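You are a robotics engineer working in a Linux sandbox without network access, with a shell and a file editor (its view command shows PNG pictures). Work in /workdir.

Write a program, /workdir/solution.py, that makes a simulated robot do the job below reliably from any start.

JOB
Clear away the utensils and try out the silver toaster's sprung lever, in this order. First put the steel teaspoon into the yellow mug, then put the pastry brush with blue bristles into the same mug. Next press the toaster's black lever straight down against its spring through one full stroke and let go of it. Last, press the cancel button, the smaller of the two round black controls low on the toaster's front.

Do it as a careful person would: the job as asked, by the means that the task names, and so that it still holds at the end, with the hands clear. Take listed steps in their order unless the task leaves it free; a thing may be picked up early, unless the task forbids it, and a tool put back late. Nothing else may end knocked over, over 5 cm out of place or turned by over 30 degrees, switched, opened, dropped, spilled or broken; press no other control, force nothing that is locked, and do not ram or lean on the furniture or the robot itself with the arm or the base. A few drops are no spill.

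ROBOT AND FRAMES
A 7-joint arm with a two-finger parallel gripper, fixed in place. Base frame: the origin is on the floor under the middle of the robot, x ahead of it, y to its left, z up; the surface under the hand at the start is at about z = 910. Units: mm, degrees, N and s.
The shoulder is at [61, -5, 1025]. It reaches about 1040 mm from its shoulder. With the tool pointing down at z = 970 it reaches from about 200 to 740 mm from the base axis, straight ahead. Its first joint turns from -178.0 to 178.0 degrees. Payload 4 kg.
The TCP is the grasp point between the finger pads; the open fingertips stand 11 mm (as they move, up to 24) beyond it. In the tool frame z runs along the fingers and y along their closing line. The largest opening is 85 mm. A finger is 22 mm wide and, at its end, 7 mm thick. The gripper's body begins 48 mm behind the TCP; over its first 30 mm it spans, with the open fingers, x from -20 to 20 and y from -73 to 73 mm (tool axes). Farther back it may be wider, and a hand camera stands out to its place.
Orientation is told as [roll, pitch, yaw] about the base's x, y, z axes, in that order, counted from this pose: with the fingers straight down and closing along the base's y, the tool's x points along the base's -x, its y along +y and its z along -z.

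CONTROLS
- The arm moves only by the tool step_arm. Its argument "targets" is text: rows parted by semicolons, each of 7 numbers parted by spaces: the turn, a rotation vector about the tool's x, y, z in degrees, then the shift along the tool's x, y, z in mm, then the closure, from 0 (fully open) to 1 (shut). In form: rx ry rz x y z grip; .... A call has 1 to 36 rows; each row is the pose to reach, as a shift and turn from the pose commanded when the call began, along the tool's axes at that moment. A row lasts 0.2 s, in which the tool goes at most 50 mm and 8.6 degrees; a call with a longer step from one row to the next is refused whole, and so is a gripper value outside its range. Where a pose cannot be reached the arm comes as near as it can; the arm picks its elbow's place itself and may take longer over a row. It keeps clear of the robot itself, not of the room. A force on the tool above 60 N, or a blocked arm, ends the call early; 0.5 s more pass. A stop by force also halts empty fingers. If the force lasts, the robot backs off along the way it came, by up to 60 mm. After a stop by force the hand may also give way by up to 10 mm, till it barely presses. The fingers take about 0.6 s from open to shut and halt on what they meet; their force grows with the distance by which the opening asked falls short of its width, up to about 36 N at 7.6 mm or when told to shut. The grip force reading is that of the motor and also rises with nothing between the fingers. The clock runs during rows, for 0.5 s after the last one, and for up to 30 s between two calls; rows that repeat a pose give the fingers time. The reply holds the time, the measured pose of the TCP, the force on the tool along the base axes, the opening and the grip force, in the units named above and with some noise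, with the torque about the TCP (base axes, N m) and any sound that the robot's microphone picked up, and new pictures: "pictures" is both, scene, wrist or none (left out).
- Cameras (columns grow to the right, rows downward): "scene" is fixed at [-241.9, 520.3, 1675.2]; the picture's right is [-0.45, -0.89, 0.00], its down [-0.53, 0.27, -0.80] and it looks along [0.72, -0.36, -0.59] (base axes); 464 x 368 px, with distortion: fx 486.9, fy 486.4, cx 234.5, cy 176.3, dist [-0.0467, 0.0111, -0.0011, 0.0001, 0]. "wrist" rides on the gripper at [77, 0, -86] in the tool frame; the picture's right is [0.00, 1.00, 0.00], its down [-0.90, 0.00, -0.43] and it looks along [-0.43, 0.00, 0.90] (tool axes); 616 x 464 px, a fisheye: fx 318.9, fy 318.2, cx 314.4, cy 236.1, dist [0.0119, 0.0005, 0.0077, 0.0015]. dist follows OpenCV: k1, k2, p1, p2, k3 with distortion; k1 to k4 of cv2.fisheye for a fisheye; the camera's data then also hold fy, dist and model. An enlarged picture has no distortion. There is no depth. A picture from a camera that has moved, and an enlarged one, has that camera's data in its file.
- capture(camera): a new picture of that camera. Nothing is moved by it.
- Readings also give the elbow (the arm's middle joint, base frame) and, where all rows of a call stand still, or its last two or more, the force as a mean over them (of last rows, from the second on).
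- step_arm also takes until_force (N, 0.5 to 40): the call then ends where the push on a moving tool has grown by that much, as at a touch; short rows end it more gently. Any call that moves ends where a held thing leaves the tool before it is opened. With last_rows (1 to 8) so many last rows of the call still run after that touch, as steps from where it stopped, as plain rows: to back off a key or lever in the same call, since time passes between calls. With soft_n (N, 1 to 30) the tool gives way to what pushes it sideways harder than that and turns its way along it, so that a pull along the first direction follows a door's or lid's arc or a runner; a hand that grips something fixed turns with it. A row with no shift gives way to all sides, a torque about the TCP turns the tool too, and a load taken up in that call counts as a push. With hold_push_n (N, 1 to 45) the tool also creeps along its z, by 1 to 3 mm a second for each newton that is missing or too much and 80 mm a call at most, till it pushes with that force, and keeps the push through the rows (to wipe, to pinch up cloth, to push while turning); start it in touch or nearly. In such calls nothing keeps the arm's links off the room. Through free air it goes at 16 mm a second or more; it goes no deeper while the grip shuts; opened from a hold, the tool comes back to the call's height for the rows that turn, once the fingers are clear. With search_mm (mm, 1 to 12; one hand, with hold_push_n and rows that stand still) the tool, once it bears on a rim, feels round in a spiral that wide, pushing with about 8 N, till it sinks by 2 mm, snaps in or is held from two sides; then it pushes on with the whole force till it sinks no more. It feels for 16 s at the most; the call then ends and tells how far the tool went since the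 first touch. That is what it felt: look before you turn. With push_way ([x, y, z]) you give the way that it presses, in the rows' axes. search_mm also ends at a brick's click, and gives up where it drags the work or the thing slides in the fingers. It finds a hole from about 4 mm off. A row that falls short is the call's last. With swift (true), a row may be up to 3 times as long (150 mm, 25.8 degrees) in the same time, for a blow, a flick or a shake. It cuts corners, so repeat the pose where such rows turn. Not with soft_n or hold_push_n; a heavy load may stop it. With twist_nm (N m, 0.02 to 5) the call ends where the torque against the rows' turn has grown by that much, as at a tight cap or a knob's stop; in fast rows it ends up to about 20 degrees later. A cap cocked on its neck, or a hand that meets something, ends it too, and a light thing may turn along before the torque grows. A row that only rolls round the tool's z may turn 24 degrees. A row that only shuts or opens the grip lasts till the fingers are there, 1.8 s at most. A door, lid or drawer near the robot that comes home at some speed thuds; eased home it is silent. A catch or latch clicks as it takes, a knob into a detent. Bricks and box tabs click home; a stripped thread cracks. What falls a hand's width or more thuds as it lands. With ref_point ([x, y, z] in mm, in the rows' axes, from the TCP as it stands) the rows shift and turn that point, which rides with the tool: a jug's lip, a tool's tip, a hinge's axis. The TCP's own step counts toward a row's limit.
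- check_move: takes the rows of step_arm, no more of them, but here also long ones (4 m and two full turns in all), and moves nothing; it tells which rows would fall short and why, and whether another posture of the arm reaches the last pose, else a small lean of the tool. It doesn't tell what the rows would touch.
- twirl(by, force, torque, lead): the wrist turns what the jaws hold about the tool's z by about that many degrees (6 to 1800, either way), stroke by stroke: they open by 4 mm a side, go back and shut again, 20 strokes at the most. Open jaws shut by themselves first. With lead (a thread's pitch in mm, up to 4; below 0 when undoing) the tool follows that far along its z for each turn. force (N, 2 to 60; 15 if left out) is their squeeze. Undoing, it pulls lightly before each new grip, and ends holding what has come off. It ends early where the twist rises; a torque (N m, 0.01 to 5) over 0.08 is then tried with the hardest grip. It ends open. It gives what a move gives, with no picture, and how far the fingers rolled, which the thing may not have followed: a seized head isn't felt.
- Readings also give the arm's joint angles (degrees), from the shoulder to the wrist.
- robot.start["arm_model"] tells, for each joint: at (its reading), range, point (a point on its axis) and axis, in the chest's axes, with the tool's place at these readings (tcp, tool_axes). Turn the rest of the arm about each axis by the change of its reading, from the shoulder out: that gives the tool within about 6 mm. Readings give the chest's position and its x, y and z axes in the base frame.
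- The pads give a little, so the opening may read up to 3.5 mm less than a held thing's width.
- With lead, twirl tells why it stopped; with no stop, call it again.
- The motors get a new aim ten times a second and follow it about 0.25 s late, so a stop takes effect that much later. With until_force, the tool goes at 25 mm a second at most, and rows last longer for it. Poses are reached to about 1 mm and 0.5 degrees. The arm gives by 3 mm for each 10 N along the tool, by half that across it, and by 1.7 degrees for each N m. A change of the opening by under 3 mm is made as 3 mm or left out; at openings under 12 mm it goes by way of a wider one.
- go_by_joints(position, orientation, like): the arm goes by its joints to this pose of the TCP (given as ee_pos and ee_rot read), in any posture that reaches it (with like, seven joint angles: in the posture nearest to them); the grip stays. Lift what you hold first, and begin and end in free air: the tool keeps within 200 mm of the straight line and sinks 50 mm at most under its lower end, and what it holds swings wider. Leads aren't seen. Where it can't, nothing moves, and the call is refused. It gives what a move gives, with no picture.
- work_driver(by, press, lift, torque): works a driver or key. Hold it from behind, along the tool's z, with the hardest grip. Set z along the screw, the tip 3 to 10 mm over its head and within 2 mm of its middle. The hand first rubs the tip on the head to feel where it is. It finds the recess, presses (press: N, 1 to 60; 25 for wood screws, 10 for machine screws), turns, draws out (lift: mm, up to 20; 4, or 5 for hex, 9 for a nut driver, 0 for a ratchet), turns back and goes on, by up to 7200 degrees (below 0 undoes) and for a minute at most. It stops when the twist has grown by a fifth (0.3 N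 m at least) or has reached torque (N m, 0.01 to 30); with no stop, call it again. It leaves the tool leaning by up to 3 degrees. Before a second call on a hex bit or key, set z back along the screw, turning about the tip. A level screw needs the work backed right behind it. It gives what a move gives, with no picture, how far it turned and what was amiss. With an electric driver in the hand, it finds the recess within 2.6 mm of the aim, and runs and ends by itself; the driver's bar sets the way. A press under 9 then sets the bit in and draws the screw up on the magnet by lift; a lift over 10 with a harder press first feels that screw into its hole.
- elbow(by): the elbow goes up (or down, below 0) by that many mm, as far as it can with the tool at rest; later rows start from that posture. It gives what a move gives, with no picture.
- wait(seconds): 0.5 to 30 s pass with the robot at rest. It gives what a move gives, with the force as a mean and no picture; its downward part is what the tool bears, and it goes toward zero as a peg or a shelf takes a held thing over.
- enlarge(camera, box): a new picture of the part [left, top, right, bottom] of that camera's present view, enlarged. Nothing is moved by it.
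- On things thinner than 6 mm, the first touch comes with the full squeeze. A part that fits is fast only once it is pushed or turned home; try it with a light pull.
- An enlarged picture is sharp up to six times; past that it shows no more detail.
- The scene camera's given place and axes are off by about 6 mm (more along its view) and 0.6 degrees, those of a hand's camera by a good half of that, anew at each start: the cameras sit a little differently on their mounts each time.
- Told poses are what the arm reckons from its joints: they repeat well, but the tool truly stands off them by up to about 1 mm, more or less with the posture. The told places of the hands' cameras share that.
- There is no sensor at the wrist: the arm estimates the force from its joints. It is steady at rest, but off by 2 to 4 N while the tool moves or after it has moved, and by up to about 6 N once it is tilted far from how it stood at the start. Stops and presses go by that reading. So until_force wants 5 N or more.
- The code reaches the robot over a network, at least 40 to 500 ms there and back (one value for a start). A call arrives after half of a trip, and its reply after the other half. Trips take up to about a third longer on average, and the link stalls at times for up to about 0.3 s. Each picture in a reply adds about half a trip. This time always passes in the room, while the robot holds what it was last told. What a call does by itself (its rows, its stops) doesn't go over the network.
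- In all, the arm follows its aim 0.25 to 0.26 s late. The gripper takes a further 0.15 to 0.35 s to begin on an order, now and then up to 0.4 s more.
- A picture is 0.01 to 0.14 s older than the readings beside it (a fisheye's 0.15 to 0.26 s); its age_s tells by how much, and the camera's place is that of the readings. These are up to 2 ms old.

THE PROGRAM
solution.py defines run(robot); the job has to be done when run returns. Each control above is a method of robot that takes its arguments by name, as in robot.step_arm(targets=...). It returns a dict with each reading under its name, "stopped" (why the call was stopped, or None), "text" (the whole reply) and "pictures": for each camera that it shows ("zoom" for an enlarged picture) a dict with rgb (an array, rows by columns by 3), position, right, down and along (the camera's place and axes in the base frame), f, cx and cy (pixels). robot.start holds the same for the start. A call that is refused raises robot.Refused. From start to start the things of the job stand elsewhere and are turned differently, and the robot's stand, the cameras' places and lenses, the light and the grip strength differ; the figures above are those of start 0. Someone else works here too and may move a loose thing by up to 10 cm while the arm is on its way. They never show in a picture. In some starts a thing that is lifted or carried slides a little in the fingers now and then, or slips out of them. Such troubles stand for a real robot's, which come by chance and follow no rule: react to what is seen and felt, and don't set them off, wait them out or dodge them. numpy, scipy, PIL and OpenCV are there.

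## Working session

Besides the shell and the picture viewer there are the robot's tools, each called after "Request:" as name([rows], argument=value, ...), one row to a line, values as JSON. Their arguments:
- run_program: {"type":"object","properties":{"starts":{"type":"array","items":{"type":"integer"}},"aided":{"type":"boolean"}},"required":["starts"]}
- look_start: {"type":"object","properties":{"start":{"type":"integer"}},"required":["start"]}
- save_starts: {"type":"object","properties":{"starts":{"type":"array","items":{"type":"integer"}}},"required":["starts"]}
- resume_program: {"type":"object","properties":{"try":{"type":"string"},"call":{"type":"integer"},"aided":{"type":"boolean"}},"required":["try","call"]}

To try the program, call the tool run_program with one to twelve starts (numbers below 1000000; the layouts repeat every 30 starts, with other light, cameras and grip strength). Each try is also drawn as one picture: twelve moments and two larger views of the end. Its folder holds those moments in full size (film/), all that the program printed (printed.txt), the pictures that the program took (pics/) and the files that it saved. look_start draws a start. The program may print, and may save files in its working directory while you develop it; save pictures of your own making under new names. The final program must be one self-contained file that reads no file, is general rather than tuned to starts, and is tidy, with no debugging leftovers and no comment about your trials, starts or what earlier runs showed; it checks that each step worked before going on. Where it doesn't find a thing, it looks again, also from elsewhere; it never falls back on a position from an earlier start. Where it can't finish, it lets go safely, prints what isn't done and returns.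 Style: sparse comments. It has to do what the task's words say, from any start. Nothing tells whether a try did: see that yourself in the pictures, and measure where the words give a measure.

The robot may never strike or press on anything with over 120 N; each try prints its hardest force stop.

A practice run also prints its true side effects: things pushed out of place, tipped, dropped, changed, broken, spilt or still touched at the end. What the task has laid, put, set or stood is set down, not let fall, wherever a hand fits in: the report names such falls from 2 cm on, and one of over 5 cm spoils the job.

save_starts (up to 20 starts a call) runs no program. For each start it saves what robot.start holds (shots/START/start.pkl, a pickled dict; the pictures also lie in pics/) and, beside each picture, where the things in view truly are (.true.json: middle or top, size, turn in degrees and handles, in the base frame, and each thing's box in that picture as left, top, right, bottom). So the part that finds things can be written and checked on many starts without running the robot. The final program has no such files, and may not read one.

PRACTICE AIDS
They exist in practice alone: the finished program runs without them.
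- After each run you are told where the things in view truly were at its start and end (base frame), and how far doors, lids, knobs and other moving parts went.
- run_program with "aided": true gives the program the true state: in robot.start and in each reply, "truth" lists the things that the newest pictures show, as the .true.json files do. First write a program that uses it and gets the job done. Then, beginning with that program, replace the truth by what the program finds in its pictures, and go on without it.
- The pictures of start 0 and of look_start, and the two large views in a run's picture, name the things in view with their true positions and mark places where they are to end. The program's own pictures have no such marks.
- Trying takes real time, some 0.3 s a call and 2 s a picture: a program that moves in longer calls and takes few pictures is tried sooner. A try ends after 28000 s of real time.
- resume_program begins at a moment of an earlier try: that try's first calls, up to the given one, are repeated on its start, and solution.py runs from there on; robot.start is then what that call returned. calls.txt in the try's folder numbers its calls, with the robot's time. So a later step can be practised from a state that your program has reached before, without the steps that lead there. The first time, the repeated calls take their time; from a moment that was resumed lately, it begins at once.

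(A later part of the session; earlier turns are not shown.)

```bash
cd /workdir/dev; cat p1_core.py
```

```text
"""Puts a teaspoon and a pastry brush into a mug, then works a toaster's lever and cancel button.

A pose is (x, y, z, heading, tilt, bank): the hand camera's side of the tool faces `heading`,
and the fingers point away from straight down by `tilt` toward that side and `bank` to its left.
"""
from contextlib import suppress
from copy import copy
from dataclasses import dataclass, replace
from itertools import chain, product

import cv2
import numpy as np
from scipy import ndimage, optimize
from scipy.spatial.transform import Rotation

UP = np.array([0.0, 0.0, 1.0])
NOMINAL_COUNTER = 910.0
FREE_AIR = 380.0
MAX_OPENING = 85.0
FINGERTIP = 24.0
CAMERA = np.array([77.0, 0.0, -86.0])
MAST = np.array([-95.0, 195.0])

MUG_RADIUS, MUG_BORE, MUG_HEIGHT, MUG_FLOOR = 39.0, 35.0, 95.0, 6.0
KETTLE_RADIUS, KETTLE_HEIGHT = 102.0, 245.0

# Toaster frame: x from its middle toward its back, y to the left, z up from the counter.
TOASTER_HALF = np.array([135.0, 85.0])
TOASTER_HEIGHT = 190.0
KNOB = np.array([-151.0, 0.0, 163.0])
KNOB_HALF = np.array([7.5, 15.5, 6.5])
LEVER_STROKE = 76.0
DIAL = np.array([-143.0, -30.0, 38.0])
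BUTTON = np.array([-138.0, 30.0, 38.0])


@dataclass(frozen=True)
class Utensil:
    name: str
    profile: tuple  # distance from the head's tip, half width, height over the axis
    head_length: float
    handle_height: float
    holds: tuple  # from the head's tip to where the handle may be gripped, best first
    least_hold: float  # the shortest of them from which the tip reaches the mug's floor
    thickness: float

    @property
    def length(self):
        return self.profile[-1][0]

    def section(self, distance):
        """Half width and height over the axis at a distance from the tip."""
        stations, half_widths, heights = np.transpose(self.profile)
        return np.interp(distance, stations, half_widths), np.interp(distance, stations, heights)

    def reaches_floor(self, hold, slope):
        """Whether the hand stays clear of a mug's rim with the head sloping away from it by this many degrees."""
        return slope > -6 and hold + 0.55 * (slope - 25) > self.least_hold

    def width(self, hold):
        """The greatest width between the fingers of a grip at this distance from the tip."""
        return 2 * self.section(hold + np.linspace(-11, 11, 5))[0].max()


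SPOON = Utensil(
    name="teaspoon",
    profile=((1, 2, 5), (4, 6.5, 5), (9, 10.3, 5), (16, 13, 5), (24, 14, 5), (32, 13, 5), (39, 10, 5), (44, 5.5, 6),
             (50, 2.3, 7), (62, 2.3, 7), (82, 3, 4), (115, 4.2, 0), (133, 4.2, -3), (138, 3, -3.5), (140, 1, -3.5)),
    head_length=46.0, handle_height=5.0, holds=(106.0, 116.0, 126.0, 72.0, 24.0), least_hold=86.0, thickness=2.0)
BRUSH = Utensil(
    name="pastry brush",
    profile=((0, 4, 2), (0.5, 16.5, 2), (57, 17.5, 3), (59, 12.3, 2), (100, 9.3, 2), (135, 8.3, 2), (198, 8.2, 2),
             (204, 5, 2), (206, 1.5, 2)),
    head_length=58.0, handle_height=5.5, holds=(132.0, 152.0, 116.0, 182.0, 76.0), least_hold=102.0, thickness=10.0)


class Failure(Exception):
    """A step of the job cannot be finished."""


class Blocked(Failure):
    """None of the ways to do something is clear and within reach."""


class Interrupted(Exception):
    """A move ended before its last pose."""


# ---------------------------------------------------------------- geometry

def unit(v):
    return v / np.linalg.norm(v, axis=-1, keepdims=True)


def level(heading):
    a = np.radians(heading)
    return np.stack([np.cos(a), np.sin(a), np.zeros_like(a)], -1)


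def bearing(v):
    return np.degrees(np.arctan2(v[1], v[0]))


def wrap(angle):
    return (angle + 180.0) % 360.0 - 180.0


def yaw_matrix(heading):
    return np.column_stack([level(heading), level(heading + 90.0), UP])


def tool_axes(pose):
    pose = np.asarray(pose, float)
    angles = pose[..., [3, 5, 4]].reshape(-1, 3) * [1, 1, -1]
    axes = Rotation.from_euler("ZXY", angles, degrees=True).as_matrix() * [1, -1, -1]
    return axes.reshape(pose.shape[:-1] + (3, 3))


def pose_with(point, target, heading, tilt, bank=0.0):
    """The pose that brings a point of the tool to the target."""
    pose = np.array([0.0, 0.0, 0.0, heading, tilt, bank])
    pose[:3] = target - tool_axes(pose) @ point
    return pose


def shifted(pose, by):
    return pose + np.r_[by, 0.0, 0.0, 0.0]


def subdivide(paths, steps):
    paths = np.asarray(paths, float)
    share = (np.arange(1, steps + 1) / steps)[:, None]
    between = paths[..., :-1, None, :] * (1 - share) + paths[..., 1:, None, :] * share
    return between.reshape(paths.shape[:-2] + (-1, paths.shape[-1]))


def box_distance(points, half, corner=0.0):
    over = np.abs(points) - (np.asarray(half) - corner)
    return np.linalg.norm(np.maximum(over, 0), axis=-1) + np.minimum(over.max(-1), 0) - corner


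def rounded_edge(side, top, radius=0.0):
    side, top = side + radius, top + radius
    return np.hypot(np.maximum(side, 0), np.maximum(top, 0)) + np.minimum(np.maximum(side, top), 0) - radius


def cylinder_distance(points, foot, radius, height):
    side = np.hypot(points[..., 0] - foot[0], points[..., 1] - foot[1]) - radius
    return rounded_edge(side, points[..., 2] - foot[2] - height)


def segment_distance(points, a, b):
    share = np.clip((points - a) @ (b - a) / ((b - a) @ (b - a)), 0, 1)
    return np.linalg.norm(points - a - share[..., None] * (b - a), axis=-1)


def beads(a, b, radius, spacing=1.3):
    """Spheres (x, y, z, radius) along a segment."""
    a, b = np.asarray(a, float), np.asarray(b, float)
    count = int(np.ceil(np.linalg.norm(b - a) / (spacing * radius))) + 1
    return np.column_stack([np.linspace(a, b, count), np.full(count, radius)])


def fingertip(opening):
    return FINGERTIP - 13.0 * (opening / MAX_OPENING) ** 4


def finger_spheres(opening):
    half, tip = opening / 2, fingertip(opening)
    parts = []
    for side, edge in product((-1, 1), (-1, 1)):
        pad, back = (7.5 * edge, side * (half + 3.5)), (4.0 * edge, side * (half + 7.0))
        parts += [beads((*pad, tip - 3.5), (*pad, tip - 10), 3.5, 2.0),
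                  beads((*back, tip - 14), (*back, tip - 32), 7.0)]
    return np.vstack(parts)


def hand_spheres(opening):
    half, tip = opening / 2, fingertip(opening)
    parts = [beads((0, 0, -118), (0, 0, -260), 40, 0.7), [[0, 0, -310, 58]],
             beads((-42, 0, -95), (-42, 0, -110), 19), [[85, 0, -99, 22], [55, 0, -115, 14]],
             beads((60, -32, -152), (60, 32, -152), 21)]
    for side in (-1, 1):
        knuckle = (0, side * (half + 20), tip - 50)
        parts += [[[0, side * (half + 8), tip - 50, 14]],
                  beads(knuckle, (0, side * (54 + 0.12 * opening), -62 - 0.3 * opening), 13),
                  beads((0, side * 22, -68), (0, side * 22, -92), 22)]
        parts += [[[edge * 10, side * (half + 8), tip - 62, 10]] for edge in (-1, 1)]
    return np.vstack(parts)


@dataclass
class Lie:
    """Where a utensil is: its head's tip and the direction from handle to head."""
    tip: np.ndarray
    axis: np.ndarray
    leaning: bool = False

    @property
    def slope(self):
        return np.degrees(np.arcsin(np.clip(self.axis[2], -1, 1)))

    def back(self, distance):
        return self.tip - distance * self.axis

    def moved_from(self, other, length):
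        return max(np.linalg.norm(self.back(d) - other.back(d)) for d in (0.0, length))


@dataclass
class Held:
    """A utensil in the fingers; its lie is in the tool frame."""
    item: Utensil
    lie: Lie
    grip: object

    @property
    def hold(self):
        return (self.lie.tip - (FINGERTIP - 5) * UP) @ self.lie.axis

    @property
    def suits_mug(self):
        return self.lie.axis[0] > 0.2 and self.item.reaches_floor(self.hold, self.lie.slope)

    def spheres(self):
        item, lie = self.item, self.lie
        parts = [beads(lie.back(item.head_length), lie.back(item.length - 6), 6.0, 2.5)]
        for edge in (-1, 1):
            offset = np.array([0.0, edge * (item.section(24)[0] - 6), 0.0])
            parts.append(beads(lie.back(6) + offset, lie.back(item.head_length - 6) + offset, 6.0, 2.5))
        return np.vstack(parts)


class World:
    """What has been found so far, and how far points are from it."""

    def __init__(self):
        self.counter = NOMINAL_COUNTER
        self.toaster = None
        self.kettle = None
        self.kettle_handle = 0.0
        self.mug = None
        self.mug_handle = 0.0
        self.lever_down = 0.0
        self.edges = {}
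        self.lying = {}
        self.in_mug = {}

    def to_toaster(self, points):
        return (points - np.r_[self.toaster[:2], self.counter]) @ yaw_matrix(self.toaster[2])

    def from_toaster(self, points):
        return points @ yaw_matrix(self.toaster[2]).T + np.r_[self.toaster[:2], self.counter]

    def mug_foot(self):
        return np.r_[self.mug, self.counter]

    def bound_sides(self):
        """Where the counter runs on, the work keeps to the stretch with the known things."""
        for name, turn in (("left", 90), ("right", -90)):
            normal = level(self.toaster[2] + turn)
            things = [thing[:2] @ normal[:2] for thing in (self.kettle, self.mug) if thing is not None]
            self.edges.setdefault(name, (normal, 230 + max(self.toaster[:2] @ normal[:2] + 250, *things)))

    def inside_counter(self, points):
        gaps = [offset - points @ normal for normal, offset in self.edges.values()]
        return np.min(gaps, 0) if gaps else np.full(points.shape[:-1], 1e3)

    def distance(self, points, ignore=()):
        gaps = [np.full(points.shape[:-1], 1e3)]
        if "counter" not in ignore:
            gaps.append(points[..., 2] - self.counter)
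        for name, overhang in (("back", 0.0), ("left", 130.0), ("right", 130.0)):
            if name in self.edges:
                normal, offset = self.edges[name]
                gaps.append(offset + overhang - points @ normal)
        if self.kettle is not None:
            foot = np.r_[self.kettle, self.counter]
            gaps.append(cylinder_distance(points, foot, KETTLE_RADIUS, KETTLE_HEIGHT))
            handle = (points - foot) @ yaw_matrix(self.kettle_handle)
            gaps.append(box_distance(handle - [100, 0, 120], (55, 25, 120), 20.0))
        if self.toaster is not None:
            local = self.to_toaster(points)
            if "toaster" not in ignore:
                side = box_distance(local[..., :2], TOASTER_HALF, 32.0)
                gaps.append(rounded_edge(side, local[..., 2] - TOASTER_HEIGHT, 12.0))
                gaps.append(np.linalg.norm(local - DIAL - [5, 0, 0], axis=-1) - 15.0)
            if "knob" not in ignore:
                swept = UP * self.lever_down / 2
                gaps.append(box_distance(local - KNOB + swept, KNOB_HALF + swept, 3.0))
        if self.mug is not None and "mug" not in ignore:
            foot = self.mug_foot()
            radius = np.linalg.norm(points[..., :2] - self.mug, axis=-1)
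            wall = np.maximum(radius - MUG_RADIUS, MUG_BORE - radius if "mouth" in ignore else -np.inf)
            gaps.append(rounded_edge(wall, points[..., 2] - foot[2] - MUG_HEIGHT))
            handle = (points - foot) @ yaw_matrix(self.mug_handle)
            gaps.append(box_distance(handle - [56, 0, 52], (22, 9, 36), 8.0))
            for item, lie in self.in_mug.items():
                if item.name not in ignore:
                    gaps.append(segment_distance(points - foot, lie.tip, lie.back(item.length)) - 12.0)
        for item, lie in self.lying.items():
            if item.name not in ignore:
                gaps.append(segment_distance(points, lie.tip, lie.back(item.length)) - 10.0)
        return np.min(gaps, 0)

    def clearance(self, poses, spheres, ignore=()):
        poses = np.asarray(poses, float)
        points = poses[..., None, :3] + spheres[:, :3] @ np.swapaxes(tool_axes(poses), -1, -2)
        return (self.distance(points, ignore) - spheres[:, 3]).min(-1)


# ---------------------------------------------------------------- the arm

def measured_axes(reading):
    return Rotation.from_euler("xyz", reading["ee_rot"], degrees=True).as_matrix() * [-1, 1, -1]


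class Kinematics:
    """Predicts, for many tool paths at once, how the joints would follow them."""

    def __init__(self, start):
        model = start["arm_model"]
        chest = np.array(start["chest axes"], float)
        self.zero = np.array(model["at"], float)
        self.limit = np.array(model["range"], float)
        self.points = np.array(model["point"]) @ chest + start["chest position"]
        self.axes = unit(np.array(model["axis"]) @ chest)
        self.cross = np.array([np.cross(np.eye(3), axis) for axis in self.axes])
        self.tcp = np.array(model["tcp"]) @ chest + start["chest position"]
        self.tool = Rotation.from_matrix((np.array(model["tool_axes"]) @ chest).T).as_matrix()

    def forward(self, joints):
        angle = np.radians(joints - self.zero)[..., None, None]
        turns = np.eye(3) + np.sin(angle) * self.cross + (1 - np.cos(angle)) * (self.cross @ self.cross)
        turn, shift = np.tile(np.eye(3), (len(joints), 1, 1)), np.zeros((len(joints), 3))
        points, axes = [], []
        for i in range(7):
            points.append(turn @ self.points[i] + shift)
            axes.append(turn @ self.axes[i])
            turn = turn @ turns[:, i]
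            shift = points[-1] - turn @ self.points[i]
        return turn @ self.tcp + shift, turn @ self.tool, np.stack(points, 1), np.stack(axes, 1)

    def room(self, joints):
        return np.minimum(joints - self.limit[:, 0], self.limit[:, 1] - joints)

    def track(self, joints, paths, rounds=3):
        """Joint angles and the remaining miss (mm) at every pose of every path."""
        joints = np.broadcast_to(joints, (len(paths), 7)).astype(float)
        wanted = tool_axes(paths)
        history, misses = [], []
        for t in range(paths.shape[1]):
            for k in range(rounds + 1):
                tcp, tool, points, axes = self.forward(joints)
                twist = Rotation.from_matrix(wanted[:, t] @ np.swapaxes(tool, 1, 2)).as_rotvec()
                error = np.hstack([(paths[:, t, :3] - tcp) / 300, twist])[..., None]
                if k == rounds:
                    break
                rows = np.concatenate([np.cross(axes, tcp[:, None] - points) / 300, axes], 2)
                jacobian = np.swapaxes(rows, 1, 2)
                inverse = rows @ np.linalg.inv(jacobian @ rows + 1e-3 * np.eye(6))
                crowding = np.clip(1 - self.room(joints) / 25, 0, 1)
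                relief = (0.1 * (k == 0) * crowding * np.sign(self.limit.mean(1) - joints))[..., None]
                step = (relief + inverse @ (error - jacobian @ relief))[..., 0]
                step *= 0.35 / np.maximum(np.abs(step).max(1, keepdims=True), 0.35)
                joints = np.clip(joints + np.degrees(step), *self.limit.T)
            history.append(joints)
            misses.append(300 * np.linalg.norm(error[..., 0], axis=1))
        return np.stack(history, 1), np.stack(misses, 1)

    def elbow_and_wrist(self, joints):
        points = self.forward(joints.reshape(-1, 7))[2].reshape(joints.shape + (3,))
        return points[..., 3, :], points[..., 5, :]

    def swing(self, joints):
        """How far the elbow stands beside the upright plane through shoulder and wrist."""
        elbow, wrist = self.elbow_and_wrist(joints)
        return np.abs(((elbow - self.points[1]) * unit(np.cross(UP, wrist - self.points[1]))).sum(-1))

    def strain(self, joints, misses):
        """Cost per pose for nearing joint limits or the robot's mast, a straight wrist, a low elbow or a miss."""
        elbow, wrist = (np.linalg.norm(point[..., :2] - MAST, axis=-1) for point in self.elbow_and_wrist(joints))
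        mast = np.clip((240 - elbow) / 50, 0, None) ** 2 + np.clip((310 - wrist) / 70, 0, None) ** 2
        crowding = np.clip(1 - self.room(joints) / [30, 30, 30, 20, 30, 18, 50], 0, 1)
        straight = np.clip(1 - np.abs(joints[..., 5]) / 30, 0, 1)
        swing = np.clip(self.swing(joints) - 100, 0, None) / 150
        return 4 * (crowding ** 2).sum(-1) + 2 * straight ** 2 + swing ** 2 + mast + np.clip(misses - 3, 0, 40) / 2


class Arm:
    def __init__(self, robot):
        self.robot = robot
        self.reading = robot.start
        self.kinematics = Kinematics(robot.start)
        self.grip = 1 - min(self.width / MAX_OPENING, 1.0)
        self.pose = self.measured_pose(0.0)

    @property
    def position(self):
        return np.array(self.reading["ee_pos"], float)

    @property
    def joints(self):
        return np.array(self.reading["joint angles"], float)

    @property
    def width(self):
        return self.reading["grip_width"]

    @property
    def force(self):
        return np.array(self.reading.get("mean force", self.reading["contact_force"]), float)

    def measured_pose(self, near_heading):
        turn = Rotation.from_matrix(measured_axes(self.reading) * [1, -1, -1])
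        heading, bank, tilt = turn.as_euler("ZXY", degrees=True)
        return np.r_[self.position, near_heading + wrap(heading - near_heading), -tilt, bank]

    def to_base(self, lie):
        axes = measured_axes(self.reading)
        return Lie(self.position + axes @ lie.tip, axes @ lie.axis)

    def rows(self, poses):
        axes = measured_axes(self.reading)
        turns = Rotation.from_matrix(axes.T @ tool_axes(poses)).as_rotvec(degrees=True)
        for before, turn in zip(turns, turns[1:]):
            if np.linalg.norm(turn - before) > 180:
                turn -= 360 * unit(turn)
        table = np.column_stack([turns, (poses[:, :3] - self.position) @ axes, np.full(len(poses), self.grip)])
        return "; ".join(" ".join(f"{value:.3f}" for value in row) for row in table)

    def steps(self, waypoints, mm, degrees):
        poses, last = [], np.r_[self.position, self.pose[3:]]
        turns = 360 * np.round((last[3] - waypoints[0][3]) / 360)
        for pose in waypoints:
            pose = pose + [0, 0, 0, turns, 0, 0]
            change = pose - last
            turn = np.linalg.norm(change[3:]) * (1.2 if last[5] or pose[5] else 1.0)
            count = int(np.ceil(max(np.linalg.norm(change[:3]) / mm, turn / degrees, 1)))
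            poses.append(subdivide([last, pose], count))
            last = pose
        return np.vstack(poses)

    def can_follow(self, waypoints):
        for mm, degrees in ((120, 30), (250, 60)):
            poses = self.steps(waypoints, mm, degrees)
            if len(poses) <= 36:
                break
        with suppress(self.robot.Refused):
            return "would fall short" not in self.robot.check_move(targets=self.rows(poses[:36]))
        return False

    def send(self, poses, **options):
        self.reading = self.robot.step_arm(targets=self.rows(poses), **options)
        turns = Rotation.from_matrix(measured_axes(self.reading).T @ tool_axes(poses)).magnitude()
        misses = np.linalg.norm(poses[:, :3] - self.position, axis=1) + 200 * turns
        arrived = not self.reading["stopped"] and misses[-1] < 14
        self.pose = poses[-1].copy() if arrived else self.measured_pose(poses[misses.argmin(), 3])
        return arrived

    def move(self, *waypoints, mm=35.0, degrees=6.5):
        poses = self.steps(waypoints, mm, degrees)
        for part in np.array_split(poses, int(np.ceil(len(poses) / 26))):
            if not self.send(part):
                raise Interrupted(self.reading["stopped"] or "the arm fell short")

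    def feel(self, pose, newtons, mm):
        """Moves toward the pose until something pushes back; tells whether it did."""
        poses = self.steps([pose], mm, 3.0)
        for part in np.array_split(poses, int(np.ceil(len(poses) / 36))):
            if not self.send(part, until_force=newtons):
                return True
        return False

    def rest(self, rows, **options):
        self.reading = self.robot.step_arm(targets="; ".join([f"0 0 0 0 0 0 {self.grip:.4f}"] * rows), **options)

    def open_to(self, opening):
        grip = 1 - opening / MAX_OPENING
        if grip != self.grip:
            self.grip = grip
            self.rest(4)

    def rise_to(self, height):
        with suppress(Interrupted):
            self.move(shifted(self.pose, max(height - self.pose[2], 0) * UP), mm=20)

    def untwist(self):
        """Takes the posture in which the arm lies in one upright plane; the hand needs free air round it."""
        facing = float(bearing(self.position - self.kinematics.points[1]))
        axes = tool_axes([0, 0, 0, facing, 22, 0])
        angles = Rotation.from_matrix(axes * [-1, 1, -1]).as_euler("xyz", degrees=True)
        with suppress(self.robot.Refused):
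            self.reading = self.robot.go_by_joints(position=self.position.tolist(), orientation=angles.tolist(),
                                                   like=[facing, 5, 0, 58, 0, 95, 0])
            self.pose = self.measured_pose(facing)

    def raise_elbow(self):
        if self.kinematics.swing(self.joints) > 70:
            with suppress(self.robot.Refused):
                self.reading = self.robot.elbow(by=300)


# ---------------------------------------------------------------- routes

PROHIBITIVE = 50.0


@dataclass
class Plan:
    """Poses to pass once the first of them is reached, and how poor a choice they are."""
    poses: list
    cost: float = 0.0
    choice: object = None


def tightness(gap, wanted):
    """Cost of a clearance: none from the wanted one on, prohibitive near contact."""
    return 4 * np.clip(1 - gap / wanted, 0, None) ** 2 + PROHIBITIVE * (gap < 0.2 * wanted)


class Planner:
    def __init__(self, arm, world):
        self.arm, self.world = arm, world
        self.random = np.random.default_rng(0)

    def effort(self, joints, paths):
        """What each pose of each path asks of the arm, and by how much the tool would miss it."""
        kinematics = self.arm.kinematics
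        joints, misses = kinematics.track(joints, paths)
        elbow, wrist = kinematics.elbow_and_wrist(joints)
        forearm = np.stack([elbow, (elbow + wrist) / 2, (elbow + 3 * wrist) / 4], -2)
        gap = self.world.distance(forearm).min(-1) - 60
        return kinematics.strain(joints, misses) + tightness(gap, 60), misses

    def rank(self, plans):
        """Adds what each plan asks of the arm, and sorts by cost."""
        plans = sorted((plan for plan in plans if plan.cost < PROHIBITIVE), key=lambda plan: plan.cost)[:200]
        if not plans:
            return []
        shoulder = self.arm.kinematics.points[1]
        paths = np.array([plan.poses for plan in plans])
        first = paths[:, 0]
        facing = bearing((first[:, :3] - shoulder).T)
        home = np.column_stack([shoulder + 400 * level(facing) + 125 * UP, facing, np.zeros((len(first), 2))])
        seed = np.tile([0.0, 13, 0, 78, 0, 89, 0], (len(first), 1))
        seed[:, 0] = facing
        best = np.full(len(plans), np.inf)
        offset = wrap(first[:, 3] - facing)
        for turn in (offset, offset - 360 * np.sign(offset)):
            turned = paths.copy()
            turned[..., 3] += (facing + turn - first[:, 3])[:, None]
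            lead = subdivide(np.stack([home, turned[:, 0]], 1), 12)
            effort = self.effort(seed, np.concatenate([lead, subdivide(turned, 2)], 1))[0]
            best = np.minimum(best, effort[:, 11:].max(1))
        ranked = [Plan(plan.poses, plan.cost + effort, plan.choice) for plan, effort in zip(plans, best)]
        return sorted((plan for plan in ranked if plan.cost < PROHIBITIVE), key=lambda plan: plan.cost)

    def candidates(self, start, goal, count):
        """Routes of six poses: up, across by two free points, and down."""
        draw, shoulder = self.random, self.arm.kinematics.points[1]
        routes = np.tile(subdivide([start, goal], 3)[[0, 0, 0, 1, 2, 2]], (count, 1, 1))
        routes[:, :2] = start
        outward = routes[:, 2:4, :2] - shoulder[:2]
        radius = np.linalg.norm(outward, axis=-1, keepdims=True)
        widened = np.maximum(radius, draw.uniform(200, 520, (count, 1, 1)))
        spread = draw.uniform(0, 1, (count, 1)) ** 1.5
        detour = draw.normal(0, 100, (count, 1, 2)) + draw.normal(0, 60, (count, 2, 2))
        routes[1:, 2:4, :2] = (shoulder[:2] + outward * widened / radius + spread[..., None] * detour)[1:]
        low = min(start[2], goal[2])
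        height = draw.uniform(low, max(low + 40, self.world.counter + 340), (count, 1))
        height[0] = spread[0] = 0
        routes[:, 2:4, 2] = np.maximum(routes[:, 2:4, 2] - 60 * spread, height)
        for end in (1, 4):
            routes[:, end, 2] += np.maximum(height[:, 0] - routes[:, end, 2], 0) * draw.uniform(0, 1.5, count).clip(0, 1)
        share = np.sort(np.clip([1 / 3, 2 / 3] + spread * draw.normal(0, 0.3, (count, 2)), 0, 1))
        routes[:, 2:4, 3] = start[3] + share * (goal[3] - start[3])
        upright = routes[:, 2:4, 4] * draw.uniform(0, 1, (count, 1))
        routes[:, 2:4, 4] += spread * (draw.normal(0, 15, (count, 1)) - upright)
        return routes

    def route_cost(self, routes, spheres, load):
        world = self.world
        poses = np.concatenate([routes[:, :1], subdivide(routes, 6)], 1)
        gap = world.clearance(poses, spheres)
        strides = np.linalg.norm(np.diff(poses, axis=1, prepend=poses[:, :1]) * [1, 1, 1, 2, 2, 2], axis=2)
        travel = np.cumsum(strides, 1)
        # Near either end no more room is asked for than that end itself has.
        wanted = np.minimum(gap[:, :1] + 0.2 * travel, gap[:, -1:] + 0.2 * (travel[:, -1:] - travel))
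        shortfall = (np.minimum(wanted, 45.0) - gap).clip(0)
        intrusion = (np.minimum(wanted - 3, 14.0) - gap).clip(0).max(1)
        lowest = poses[..., :3] + tool_axes(poses) @ (FINGERTIP * UP if load is None else load)
        height = lowest[..., 2] - world.counter
        risk = np.ones_like(height)
        if world.mug is not None:
            beside_mug = np.linalg.norm(lowest[..., :2] - world.mug, axis=-1) < 200
            risk += 3.0 * beside_mug * (height < MUG_HEIGHT + 25 + 50 * len(world.in_mug))
        if load is not None:
            risk += height / 100 + 3 * np.clip(1 - world.inside_counter(lowest) / 130, 0, 3)
            risk += 2.0 * (box_distance(world.to_toaster(lowest)[..., :2], TOASTER_HALF) < 40)
        return (risk * strides).sum(1) / 600 + (shortfall.max(1) / 15) ** 2 + PROHIBITIVE * (intrusion > 0)

    def routes(self, plan, spheres, load, rounds):
        """Clear routes through the plan that the joints should manage, best first, with their costs."""
        start, poses = self.arm.pose, np.array(plan.poses)
        turn = wrap(poses[0, 3] - start[3])
        changes = [c for c in (turn, turn - 360 * np.sign(turn)) if abs(self.arm.joints[6] + c) < 300] or [turn]
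        goals = [np.r_[poses[0, :3], start[3] + change, poses[0, 4:]] for change in changes]
        fresh = np.vstack([self.candidates(start, goal, 40 * rounds) for goal in goals])
        best = []
        for _ in range(rounds):
            cost = self.route_cost(fresh, spheres, load)
            keep = np.argsort(cost)[:60]
            paths = np.concatenate([fresh[keep], fresh[keep, -1:] + poses[1:] - poses[0]], 1)
            effort, misses = self.effort(self.arm.joints, subdivide(paths, 4))
            cost = cost[keep] + 0.5 * effort[:, 4:].max(1) + effort[:, 19:].max(1) + PROHIBITIVE * (misses.max(1) > 20)
            best = sorted(best + list(zip(cost, paths)), key=lambda option: option[0])[:6]
            fresh = np.repeat([path[:6] for _, path in best], 12, 0)
            jitter = self.random.normal(0, 1, fresh.shape) * [35, 35, 30, 14, 9, 0]
            fresh[:, 1:5] += (jitter * self.random.uniform(0, 1, (len(fresh), 6, 1)) ** 2)[:, 1:5]
        return [option for option in best if option[0] < PROHIBITIVE]

    def spheres(self, held):
        hand = [hand_spheres(self.arm.width), finger_spheres(self.arm.width)[::2]]
        return np.vstack(hand if held is None else hand + [held.spheres()])

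    def edge_out(self, held):
        """A short move up and away from the robot, for when no whole route can be followed."""
        arm, spheres = self.arm, self.spheres(held)
        wanted = min(self.world.clearance(arm.pose, spheres) - 1, 20)
        for ahead, up, upright in product((90, 40, 0), (90, 40), (0.5, 1.0)):
            pose = shifted(arm.pose, (ahead, 0, up)) * [1, 1, 1, 1, upright, upright]
            if self.world.clearance(subdivide([arm.pose, pose], 5), spheres).min() > wanted and arm.can_follow([pose]):
                return arm.move(pose, mm=20, degrees=5)

    def reach(self, plans, held=None):
        """Takes the arm to the first pose of the best plan that it can carry out; None if there is none."""
        arm = self.arm
        spheres, load, speed = self.spheres(held), None, dict(mm=35.0, degrees=6.5)
        if held is not None:
            load, speed = held.lie.back(held.item.length / 2), dict(mm=22.0, degrees=5.0)
        ranked = self.rank(plans)
        if ranked:
            arm.raise_elbow()
        for rounds, group in ((2, ranked[:2]), (3, ranked[2:6]), (6, ranked[:16:3])):
            options = [(plan.cost + 0.5 * cost, path, plan)
                       for plan in group for cost, path in self.routes(plan, spheres, load, rounds)[:3]]
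            for _, path, plan in sorted(options, key=lambda option: option[0]):
                if arm.can_follow(path[1:]):
                    arm.move(*path[1:6], **speed)
                    return Plan(list(path[5:]), plan.cost, plan.choice)
        return None
```

```bash
cd /workdir/dev; cat s1_view.py s3_items.py
```

```text
# ---------------------------------------------------------------- pictures

OUTLINE_POINTS = 40


def ramp(x, low, high):
    return np.clip((x - low) / (high - low), 0, 1)


def blur(image, sigma):
    return cv2.GaussianBlur(image, (0, 0), sigma)


def sample(image, pixels):
    """Values at the pixels; NaN outside the picture."""
    flat = np.float32(pixels).reshape(-1, 2)
    padded = np.resize(flat, (len(flat) // 1000 + 1, 1000, 2))
    values = cv2.remap(image, padded, None, cv2.INTER_LINEAR, borderValue=[np.nan] * 4)
    return values.reshape(-1, *image.shape[2:])[:len(flat)].reshape(pixels.shape[:-1] + image.shape[2:])


class View:
    """A picture of the hand camera as maps of shade and colour, which are NaN where the hand hides the room."""

    def __init__(self, reading, mount_error=(0.0, 0.0, 0.0)):
        picture = reading["pictures"]["wrist"]
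        self.tcp, self.tool = np.array(reading["ee_pos"], float), measured_axes(reading)
        self.opening = reading["grip_width"]
        self.eye = picture["position"] + self.tool @ mount_error
        self.axes = np.column_stack([picture[name] for name in ("right", "down", "along")])
        self.focal = np.array([picture["f"], picture["fy"]])
        self.centre = np.array([picture["cx"], picture["cy"]])
        self.lens = np.r_[picture["dist"][::-1], 1.0]

        rgb = np.float32(picture["rgb"])
        self.hidden = self.hand_mask(rgb.shape[:2]) | self.lens_corners(rgb)
        white = self.white(rgb[~self.hidden])
        rgb = rgb / white
        self.brightness = rgb.mean(2)
        red, green, blue = np.moveaxis(blur(np.minimum(rgb, 255 / white.max()), 0.8), 2, 0)
        warmth = (red - blue) / (red + 0.12)
        hue = (green - blue) / np.maximum(red - blue, 0.02)
        self.dark = self.masked(ramp(rgb.max(2), 0.65, 0.3))
        self.yellow = self.masked(ramp(warmth, 0.08, 0.3) * ramp(hue, 0.58, 0.7))
        self.wood = self.masked(ramp(warmth, 0.12, 0.33) * ramp(hue, 0.7, 0.58))
        self.blue = self.masked(ramp((blue - red) / (blue + 0.12), 0.1, 0.3))

        shade = np.log(self.brightness + 0.08)
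        down, right = np.gradient(blur(shade, 0.7) - blur(shade, 2.5))
        xx, yy, xy = (blur(part, 0.9) for part in (right * right, down * down, right * down))
        energy = xx + yy + 0.015 ** 2
        self.shade, self.busy = self.masked(shade), self.masked((xx + yy) / energy)
        self.grain = np.dstack([self.masked((xx - yy) / energy), self.masked(2 * xy / energy)])

    def masked(self, image):
        return np.float32(np.where(self.hidden, np.nan, image))

    @staticmethod
    def white(colours):
        """The colour of the pale surfaces that fill most of the picture."""
        brightness = colours.sum(1)
        low, high = np.percentile(brightness, [35, 90])
        pale = colours[(brightness >= low) & (brightness <= high)]
        unclipped = colours[(brightness >= 0.6 * low) & (colours.max(1) < 248)]
        tint = np.median(unclipped / (unclipped.mean(1, keepdims=True) + 1), 0)
        return np.float32(tint * np.median(pale.mean(1)) + 1)

    @staticmethod
    def lens_corners(rgb):
        labels = ndimage.label(rgb.max(2) < 14)[0]
        corners = labels[[0, 0, -1, -1], [0, -1, 0, -1]]
        return ndimage.binary_dilation(np.isin(labels, corners[corners > 0]), iterations=6)

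    def hand_mask(self, shape):
        spheres = np.vstack([finger_spheres(self.opening), hand_spheres(self.opening), beads((12, -26, -59), (12, 26, -59), 15, 0.5)])
        spheres = spheres[(spheres[:, 0] < 30) & (spheres[:, 2] > -100)]
        centres = self.tcp + spheres[:, :3] @ self.tool.T
        mask = np.zeros(shape, np.uint8)
        for (u, v), radius in zip(self.project(centres), spheres[:, 3] / self.pixel_size(centres)):
            cv2.circle(mask, (int(u), int(v)), int(1.05 * radius + 4), 1, -1)
        return mask > 0

    def without(self, covered):
        """This view with the edges in and next to some of its pixels left out."""
        view, blank = copy(self), np.float32(np.where(ndimage.maximum_filter(covered, 9), np.nan, 0))
        view.busy, view.grain = self.busy + blank, self.grain + blank[..., None]
        return view

    def pixel_size(self, points):
        return np.linalg.norm(points - self.eye, axis=-1) / self.focal[0]

    def project(self, points):
        local = (points - self.eye) @ self.axes
        radius = np.hypot(local[..., 0], local[..., 1]) + 1e-9
        angle = np.minimum(np.arctan2(radius, local[..., 2]), 1.5)
        stretch = angle * np.polyval(self.lens, angle ** 2) / radius
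        return self.centre + self.focal * local[..., :2] * stretch[..., None]

    def read(self, name, points):
        return sample(getattr(self, name), self.project(points))


def box(low, high):
    return np.array(list(product(*zip(low, high))), float)


def cylinder(foot, radius, height):
    return np.vstack([disc(foot, radius), disc(foot + height * UP, radius)])


def disc(centre, radius, axes=(0, 1)):
    points = np.tile(np.asarray(centre, float), (24, 1))
    points[:, axes] += radius * level(np.arange(0.0, 360, 15))[:, :2]
    return points


class Outline:
    """Points on the outlines of convex bodies, with the ways that lead out of them in a picture."""

    def __init__(self, view, bodies, count=OUTLINE_POINTS):
        self.view, points, ways, hulls = view, [], [], []
        for corners in bodies:
            rays = unit(corners - view.eye)
            frame = Rotation.align_vectors([UP], [unit(rays.mean(0))])[0].apply(rays)
            order = cv2.convexHull(np.float32(frame[:, :2] / frame[:, 2:]), returnPoints=False)[:, 0]
            order = np.r_[order, order[0]]
            length = np.r_[0, np.cumsum(np.linalg.norm(np.diff(rays[order], axis=0), axis=1))]
            stops = (np.arange(count) + [[0.5], [0.51]]) * length[-1] / count
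            here, ahead = np.stack([np.interp(stops, length, c) for c in corners[order].T], -1)
            pixels = view.project(here)
            points.append(here)
            ways.append(unit(view.project(ahead) - pixels)[:, ::-1] * [1, -1])
            hulls.append(np.float32(pixels))
            ways[-1] *= np.sign(((pixels - pixels.mean(0)) * ways[-1]).sum())
        self.points, self.ways = np.vstack(points), np.vstack(ways)
        free = [all(cv2.pointPolygonTest(hull, pixel.tolist(), False) < 0 for hull in hulls)
                for pixel in np.vstack(hulls) + 2 * self.ways]
        self.points, self.ways = self.points[free], self.ways[free]

    def contrast(self, image, points, bleed=0.0, reaches=(1.0, 2.2)):
        """How much higher the image is inside than outside when the outline lies on these points."""
        pixels = self.view.project(points) + bleed * self.ways
        steps = [sample(image, pixels - r * self.ways) - sample(image, pixels + r * self.ways) for r in reaches]
        return np.mean(steps, 0)


def fit(score, guess, spread, sweep=300, size=30, rounds=20):
    """The best values within a spread round the guess, and their score; `score` takes many rows at once."""
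    guess, spread = np.asarray(guess, float), np.asarray(spread, float)
    trials = guess + spread * np.random.default_rng(0).uniform(-1, 1, (sweep, len(guess)))
    trials[0] = guess
    scores = np.concatenate([score(part) for part in np.array_split(trials, sweep // 1000 + 1)])
    result = optimize.differential_evolution(
        lambda values: -score(values.T), np.column_stack([guess - spread, guess + spread]),
        init=trials[np.argsort(-scores)[:size]], seed=0, strategy="randtobest1bin", maxiter=rounds, tol=1e-4,
        polish=False, vectorized=True, updating="deferred")
    return result.x, -result.fun


# ---------------------------------------------------------------- finding the utensils

def lie_axes(angles):
    """A utensil's axis, its way across and its way up, for rows of heading, slope and roll."""
    return Rotation.from_euler("ZYX", angles * [1, -1, 1], degrees=True).as_matrix()


def share(evidence):
    return np.nansum(evidence, -1) / (0.7 * np.isfinite(evidence).sum(-1) + 0.3 * evidence.shape[-1])


class Shape:
    """A utensil's outline, and how well it shows in a picture; lies come as rows of tips and of axes."""

    def __init__(self, item, on_edge=False):
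        self.item, head = item, item.head_length
        ends = [station[0] for station in item.profile[:3] + item.profile[-3:]]
        stations = np.unique(np.r_[ends, np.linspace(6, head - 2, 9), np.linspace(head + 4, item.length - 10, 14)])
        stations, side = np.r_[stations, stations[::-1]], np.repeat([1, -1], len(stations))
        half_width, height = item.section(stations)
        self.points, facing = np.column_stack([-stations, side * half_width, height]), UP
        if on_edge:
            underside = height - 0.62 * np.where(stations < head, half_width, 3.5)
            self.points, facing = np.column_stack([-stations, 0 * side, np.where(side > 0, height, underside)]), (0, -1, 0)
        self.outward = unit(np.cross(np.roll(self.points, -1, 0) - np.roll(self.points, 1, 0), facing))
        self.head = stations < head
        front, cheeks = stations < 10, (stations >= 10) & (stations < 0.75 * head)
        self.parts = [front, self.head & ~front & ~cheeks]
        self.parts += [part & (side == sign) for part in (cheeks, ~self.head) for sign in (1, -1)]

    def outline(self, tips, axes, margin=0.0):
        return tips[:, None] + (self.points + margin * self.outward) @ np.swapaxes(axes, 1, 2)

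    def evidence(self, view, tips, axes):
        """For every outline point of every lie, up to about 1; NaN where it is hidden."""
        pixels = view.project(self.outline(tips, axes))
        out = unit((np.roll(pixels, -1, 1) - np.roll(pixels, 1, 1))[..., ::-1] * [1, -1] + 1e-9)
        if self.item is SPOON:
            # Polished steel has no colour of its own: it shows by edges that run along its outline.
            grain = sample(view.grain, pixels)
            edge = grain[..., 0] * (out[..., 0] ** 2 - out[..., 1] ** 2) + 2 * grain[..., 1] * out[..., 0] * out[..., 1]
            margins = (-1.5, 1.5 + 4 * view.pixel_size(tips[0]))
            inside, outside = (view.read("busy", self.outline(tips, axes, margin)) for margin in margins)
            return 0.7 * edge + 0.4 * (inside - outside)
        out *= np.sign(((pixels - pixels.mean(1, keepdims=True)) * out).sum((1, 2)))[:, None, None]
        colours = np.dstack([view.blue, view.wood])
        steps = np.mean([sample(colours, pixels - r * out) - sample(colours, pixels + r * out) for r in (1.5, 4)], 0)
        return np.where(self.head, steps[..., 0], steps[..., 1])

    def visible_likeness(self, view, tips, axes):
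        return share(self.evidence(view, tips, axes))

    def likeness(self, view, tips, axes):
        """High only where all parts of the outline show."""
        evidence = self.evidence(view, tips, axes)
        parts = np.sort([share(evidence[:, part]) for part in self.parts], 0)
        return 0.5 * (share(evidence) + parts[:3].mean(0))


def clutter(view, world):
    """The pixels of the toaster, the kettle and the mug, and of black things too long to be part of a spoon."""
    corners = [cylinder(np.r_[(TOASTER_HALF - 30) * signs, 0], 32, TOASTER_HEIGHT - 8) for signs in product((-1, 1), repeat=2)]
    parts = (np.vstack(corners), box((-145, -44, 25), (-130, 38, 50)), KNOB + box(-KNOB_HALF, KNOB_HALF))
    bodies = [world.from_toaster(part) for part in parts] + [cylinder(world.mug_foot(), MUG_RADIUS, MUG_HEIGHT)]
    if world.kettle is not None:
        bodies.append(cylinder(np.r_[world.kettle, world.counter], KETTLE_RADIUS - 8, KETTLE_HEIGHT))
    _, labels, boxes, _ = cv2.connectedComponentsWithStats(np.uint8(view.brightness < 0.47))
    long = np.hypot(boxes[:, 2], boxes[:, 3]) * (view.eye[2] - world.counter) / view.focal[0] > 105
    covered = np.uint8(long[labels] & (labels > 0) | ndimage.binary_opening(view.yellow > 0.9, iterations=3))
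    for body in bodies:
        cv2.fillPoly(covered, [np.int32(view.project(Outline(view, [body], 120).points))], 1)
    return covered


def stencils(item, step):
    """For each heading, kernels that compare the head's two halves and the handle with what surrounds them."""
    patch = floor_grid(step, 0.0, (0, 0), [step * ((item.length / 2 + 24) // step)] * 2)
    for heading in np.arange(0.0, 360, 7.5):
        ahead, aside = np.moveaxis(patch @ yaw_matrix(heading), 2, 0)[:2]
        distance = item.length / 2 - ahead
        beyond = rounded_edge(np.abs(aside) - item.section(distance)[0], np.abs(ahead) - item.length / 2)
        head, inside, around = distance < item.head_length, beyond < 2.5, (beyond > 9) & (beyond < 20)
        parts = [(head & (aside > 5), head), (head & (aside < -5), head), (~head, ~head)]
        yield heading, [(inside & part) / (inside & part).sum() - (around & zone) / (around & zone).sum() for part, zone in parts]


def rough_lies(item, view, world, height, near):
    """Middles and headings at which one picture suggests the utensil, lying flat on the counter or the toaster."""
    step = 4.0
    centre, half = (view.eye, 480.0) if near is None else (near, 240.0)
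    if height:
        centre, half = world.toaster, 260.0
    grid = floor_grid(step, world.counter + height + item.handle_height, centre[:2], (half, half))
    names = ("busy",) * 3 if item is SPOON else ("blue", "blue", "wood")
    maps = [np.nan_to_num(view.read(name, grid)) * (world.inside_counter(grid) > 10) for name in names]
    possible = view.pixel_size(grid) < 1.75
    if height:
        possible &= box_distance(world.to_toaster(grid)[..., :2], TOASTER_HALF) < 10
    headings, matches = [], []
    for heading, kernels in stencils(item, step):
        parts = [cv2.filter2D(image, -1, kernel) for image, kernel in zip(maps, kernels)]
        headings.append(heading)
        matches.append(0.3 * np.mean(parts, 0) + 0.7 * np.min(parts, 0))
    best, match = np.argmax(matches, 0), np.max(matches, 0) * possible
    return [(match[cell], np.r_[grid[cell], headings[best[cell]]]) for cell in peaks(match, 3, 9)]


def fit_lie(measure, item, views, guess, spread, sweep=1500, rounds=20):
    """The lie near a guess (middle, heading, slope, roll) that a measure rates best, and that rating."""
    def frames(values):
        axes = lie_axes(values[:, 3:])
        return values[:, :3] + item.length / 2 * axes[:, :, 0], axes

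    def score(values):
        return np.mean([measure(view, *frames(values)) for view in views], 0)

    values, quality = fit(score, guess, np.maximum(spread, 1e-3), sweep, rounds=rounds)
    tips, axes = frames(values[None])
    return quality, Lie(tips[0], axes[0, :, 0], leaning=spread[4] > 0)


def find_lying(item, views, world, expected=None, decoys=(), least=0.45):
    """Where the utensil lies, or None; places that have misled before count less."""
    shape, guesses, fits, flat = Shape(item), [], [], (12, 12, 0, 7, 0, 0)
    near = None if expected is None else expected.back(item.length / 2)
    if expected is not None and expected.leaning:
        guess = np.r_[near, bearing(expected.axis), expected.slope, 0]
        quality, lie = fit_lie(shape.visible_likeness, item, views, guess, (7, 7, 2, 5, 2, 180), 3000)
        return lie if quality > 0.3 else None
    if item is SPOON:
        views = [view.without(clutter(view, world)) for view in views]
    for view, height in product(views, (0.0, TOASTER_HEIGHT) if item is BRUSH else (0.0,)):
        guesses += [(match, guess, view) for match, guess in rough_lies(item, view, world, height, near)]
    for match, guess, view in sorted(guesses, key=lambda guess: -guess[0])[:3 + len(views)]:
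        quality, lie = fit_lie(shape.likeness, item, [view], np.r_[guess, 0, 0], flat)
        doubt = 0.15 * sum(np.linalg.norm(guess[:3] - decoy) < 30 for decoy in decoys)
        fits.append((0.65 * quality + 0.35 * match - doubt, lie))
    quality, lie = max(fits, key=lambda found: found[0], default=(0.0, None))
    if quality < least and expected is not None:
        # Where it is expected, the part of it that shows is enough.
        quality, lie = fit_lie(shape.visible_likeness, item, views, np.r_[near, bearing(expected.axis), 0, 0], flat)
    return lie if quality >= least else None


def find_held(held, view):
    """How the utensil sits in the fingers now: it may have slid, swung or rolled."""
    item, lie, hold = held.item, held.lie, held.hold
    on_edge = item is SPOON and view.opening < 3.8
    shape = Shape(item, on_edge)
    heading, slope = bearing(lie.axis), lie.slope
    across = lie_axes(np.array([[heading, slope, 0.0]]))[0]

    def frames(values):
        axes = lie_axes(values[:, 3:] + [heading, slope, 0.0])
        return lie.back(hold) + values[:, 1:3] @ across[:, 1:].T + (hold + values[:, :1]) * axes[:, :, 0], axes

    def score(values):
        tips, axes = frames(values)
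        change = ((values[:, :5] / [20, 3, 4, 8, 14]) ** 2).sum(1)
        return shape.likeness(view, view.tcp + tips @ view.tool.T, view.tool @ axes) - 0.05 * change

    fits = []
    for roll in (90, -90) if on_edge else (180,):
        values = fit(score, (0, 0, 0, 0, 0, roll), (25, 1, 1, 4 + 6 * on_edge, 28, 1 + 15 * on_edge), 3000)[0]
        fits.append(fit(score, values, (6, 2, 5, 3, 6, 15), 500, rounds=30))
    values, quality = max(fits, key=lambda found: found[1])
    tips, axes = frames(values[None])
    return Lie(tips[0], axes[0, :, 0]) if quality > 0.36 else lie


def mug_lines(view, foot):
    """The pixels at which an empty mug has edges."""
    lines = np.uint8(ndimage.binary_opening(view.yellow > 0.9, iterations=3))
    for radius, height in ((MUG_RADIUS - 1, MUG_HEIGHT), (MUG_BORE, MUG_HEIGHT), (MUG_BORE - 3, MUG_FLOOR)):
        cv2.polylines(lines, [np.int32(view.project(disc(foot + height * UP, radius)).round())], True, 1)
    return lines


def find_standing(item, views, world):
    """How the utensil stands in the mug, measured from the mug's foot; None if it isn't seen there."""
    shape, foot = Shape(item), world.mug_foot()
    views = [view.without(mug_lines(view, foot)) for view in views]

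    def frames(values):
        tips = values[:, 1:2] * level(values[:, 0] + values[:, 2]) + MUG_FLOOR * UP
        down = unit(tips - values[:, 3:4] * level(values[:, 0]) - MUG_HEIGHT * UP)
        return foot + tips, lie_axes(np.column_stack([bearing(down.T), np.degrees(np.arcsin(down[:, 2])), values[:, 4]]))

    def score(values):
        tips, axes = frames(values)
        points = shape.outline(tips, axes) - foot
        within, evidence = points[..., 2] < MUG_HEIGHT, []
        for view in views:
            rays = view.eye - foot - points
            mouth = points + rays * ((MUG_HEIGHT - points[..., 2]) / rays[..., 2])[..., None]
            shows = ~within | ((rays[..., 2] > 0) & (np.linalg.norm(mouth[..., :2], axis=-1) < MUG_BORE))
            evidence.append(np.where(shows, shape.evidence(view, tips, axes), np.nan))
        parts = [np.where(part & ~shape.head, evidence, np.nan) for part in (within, ~within)]
        below, above = (np.nansum(part, (0, 2)) / (np.isfinite(part).sum((0, 2)) + 4) for part in parts)
        return 0.25 * (below + above) + 0.5 * np.minimum(below, above)

    values, quality = fit(score, (0, 16, 180, 25, 0), (190, 16, 110, 10, 90), 8000, 50, 30)
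    tips, axes = frames(values[None])
    return Lie(tips[0] - foot, axes[0, :, 0]) if quality > (0.39 if item is SPOON else 0.2) else None
```

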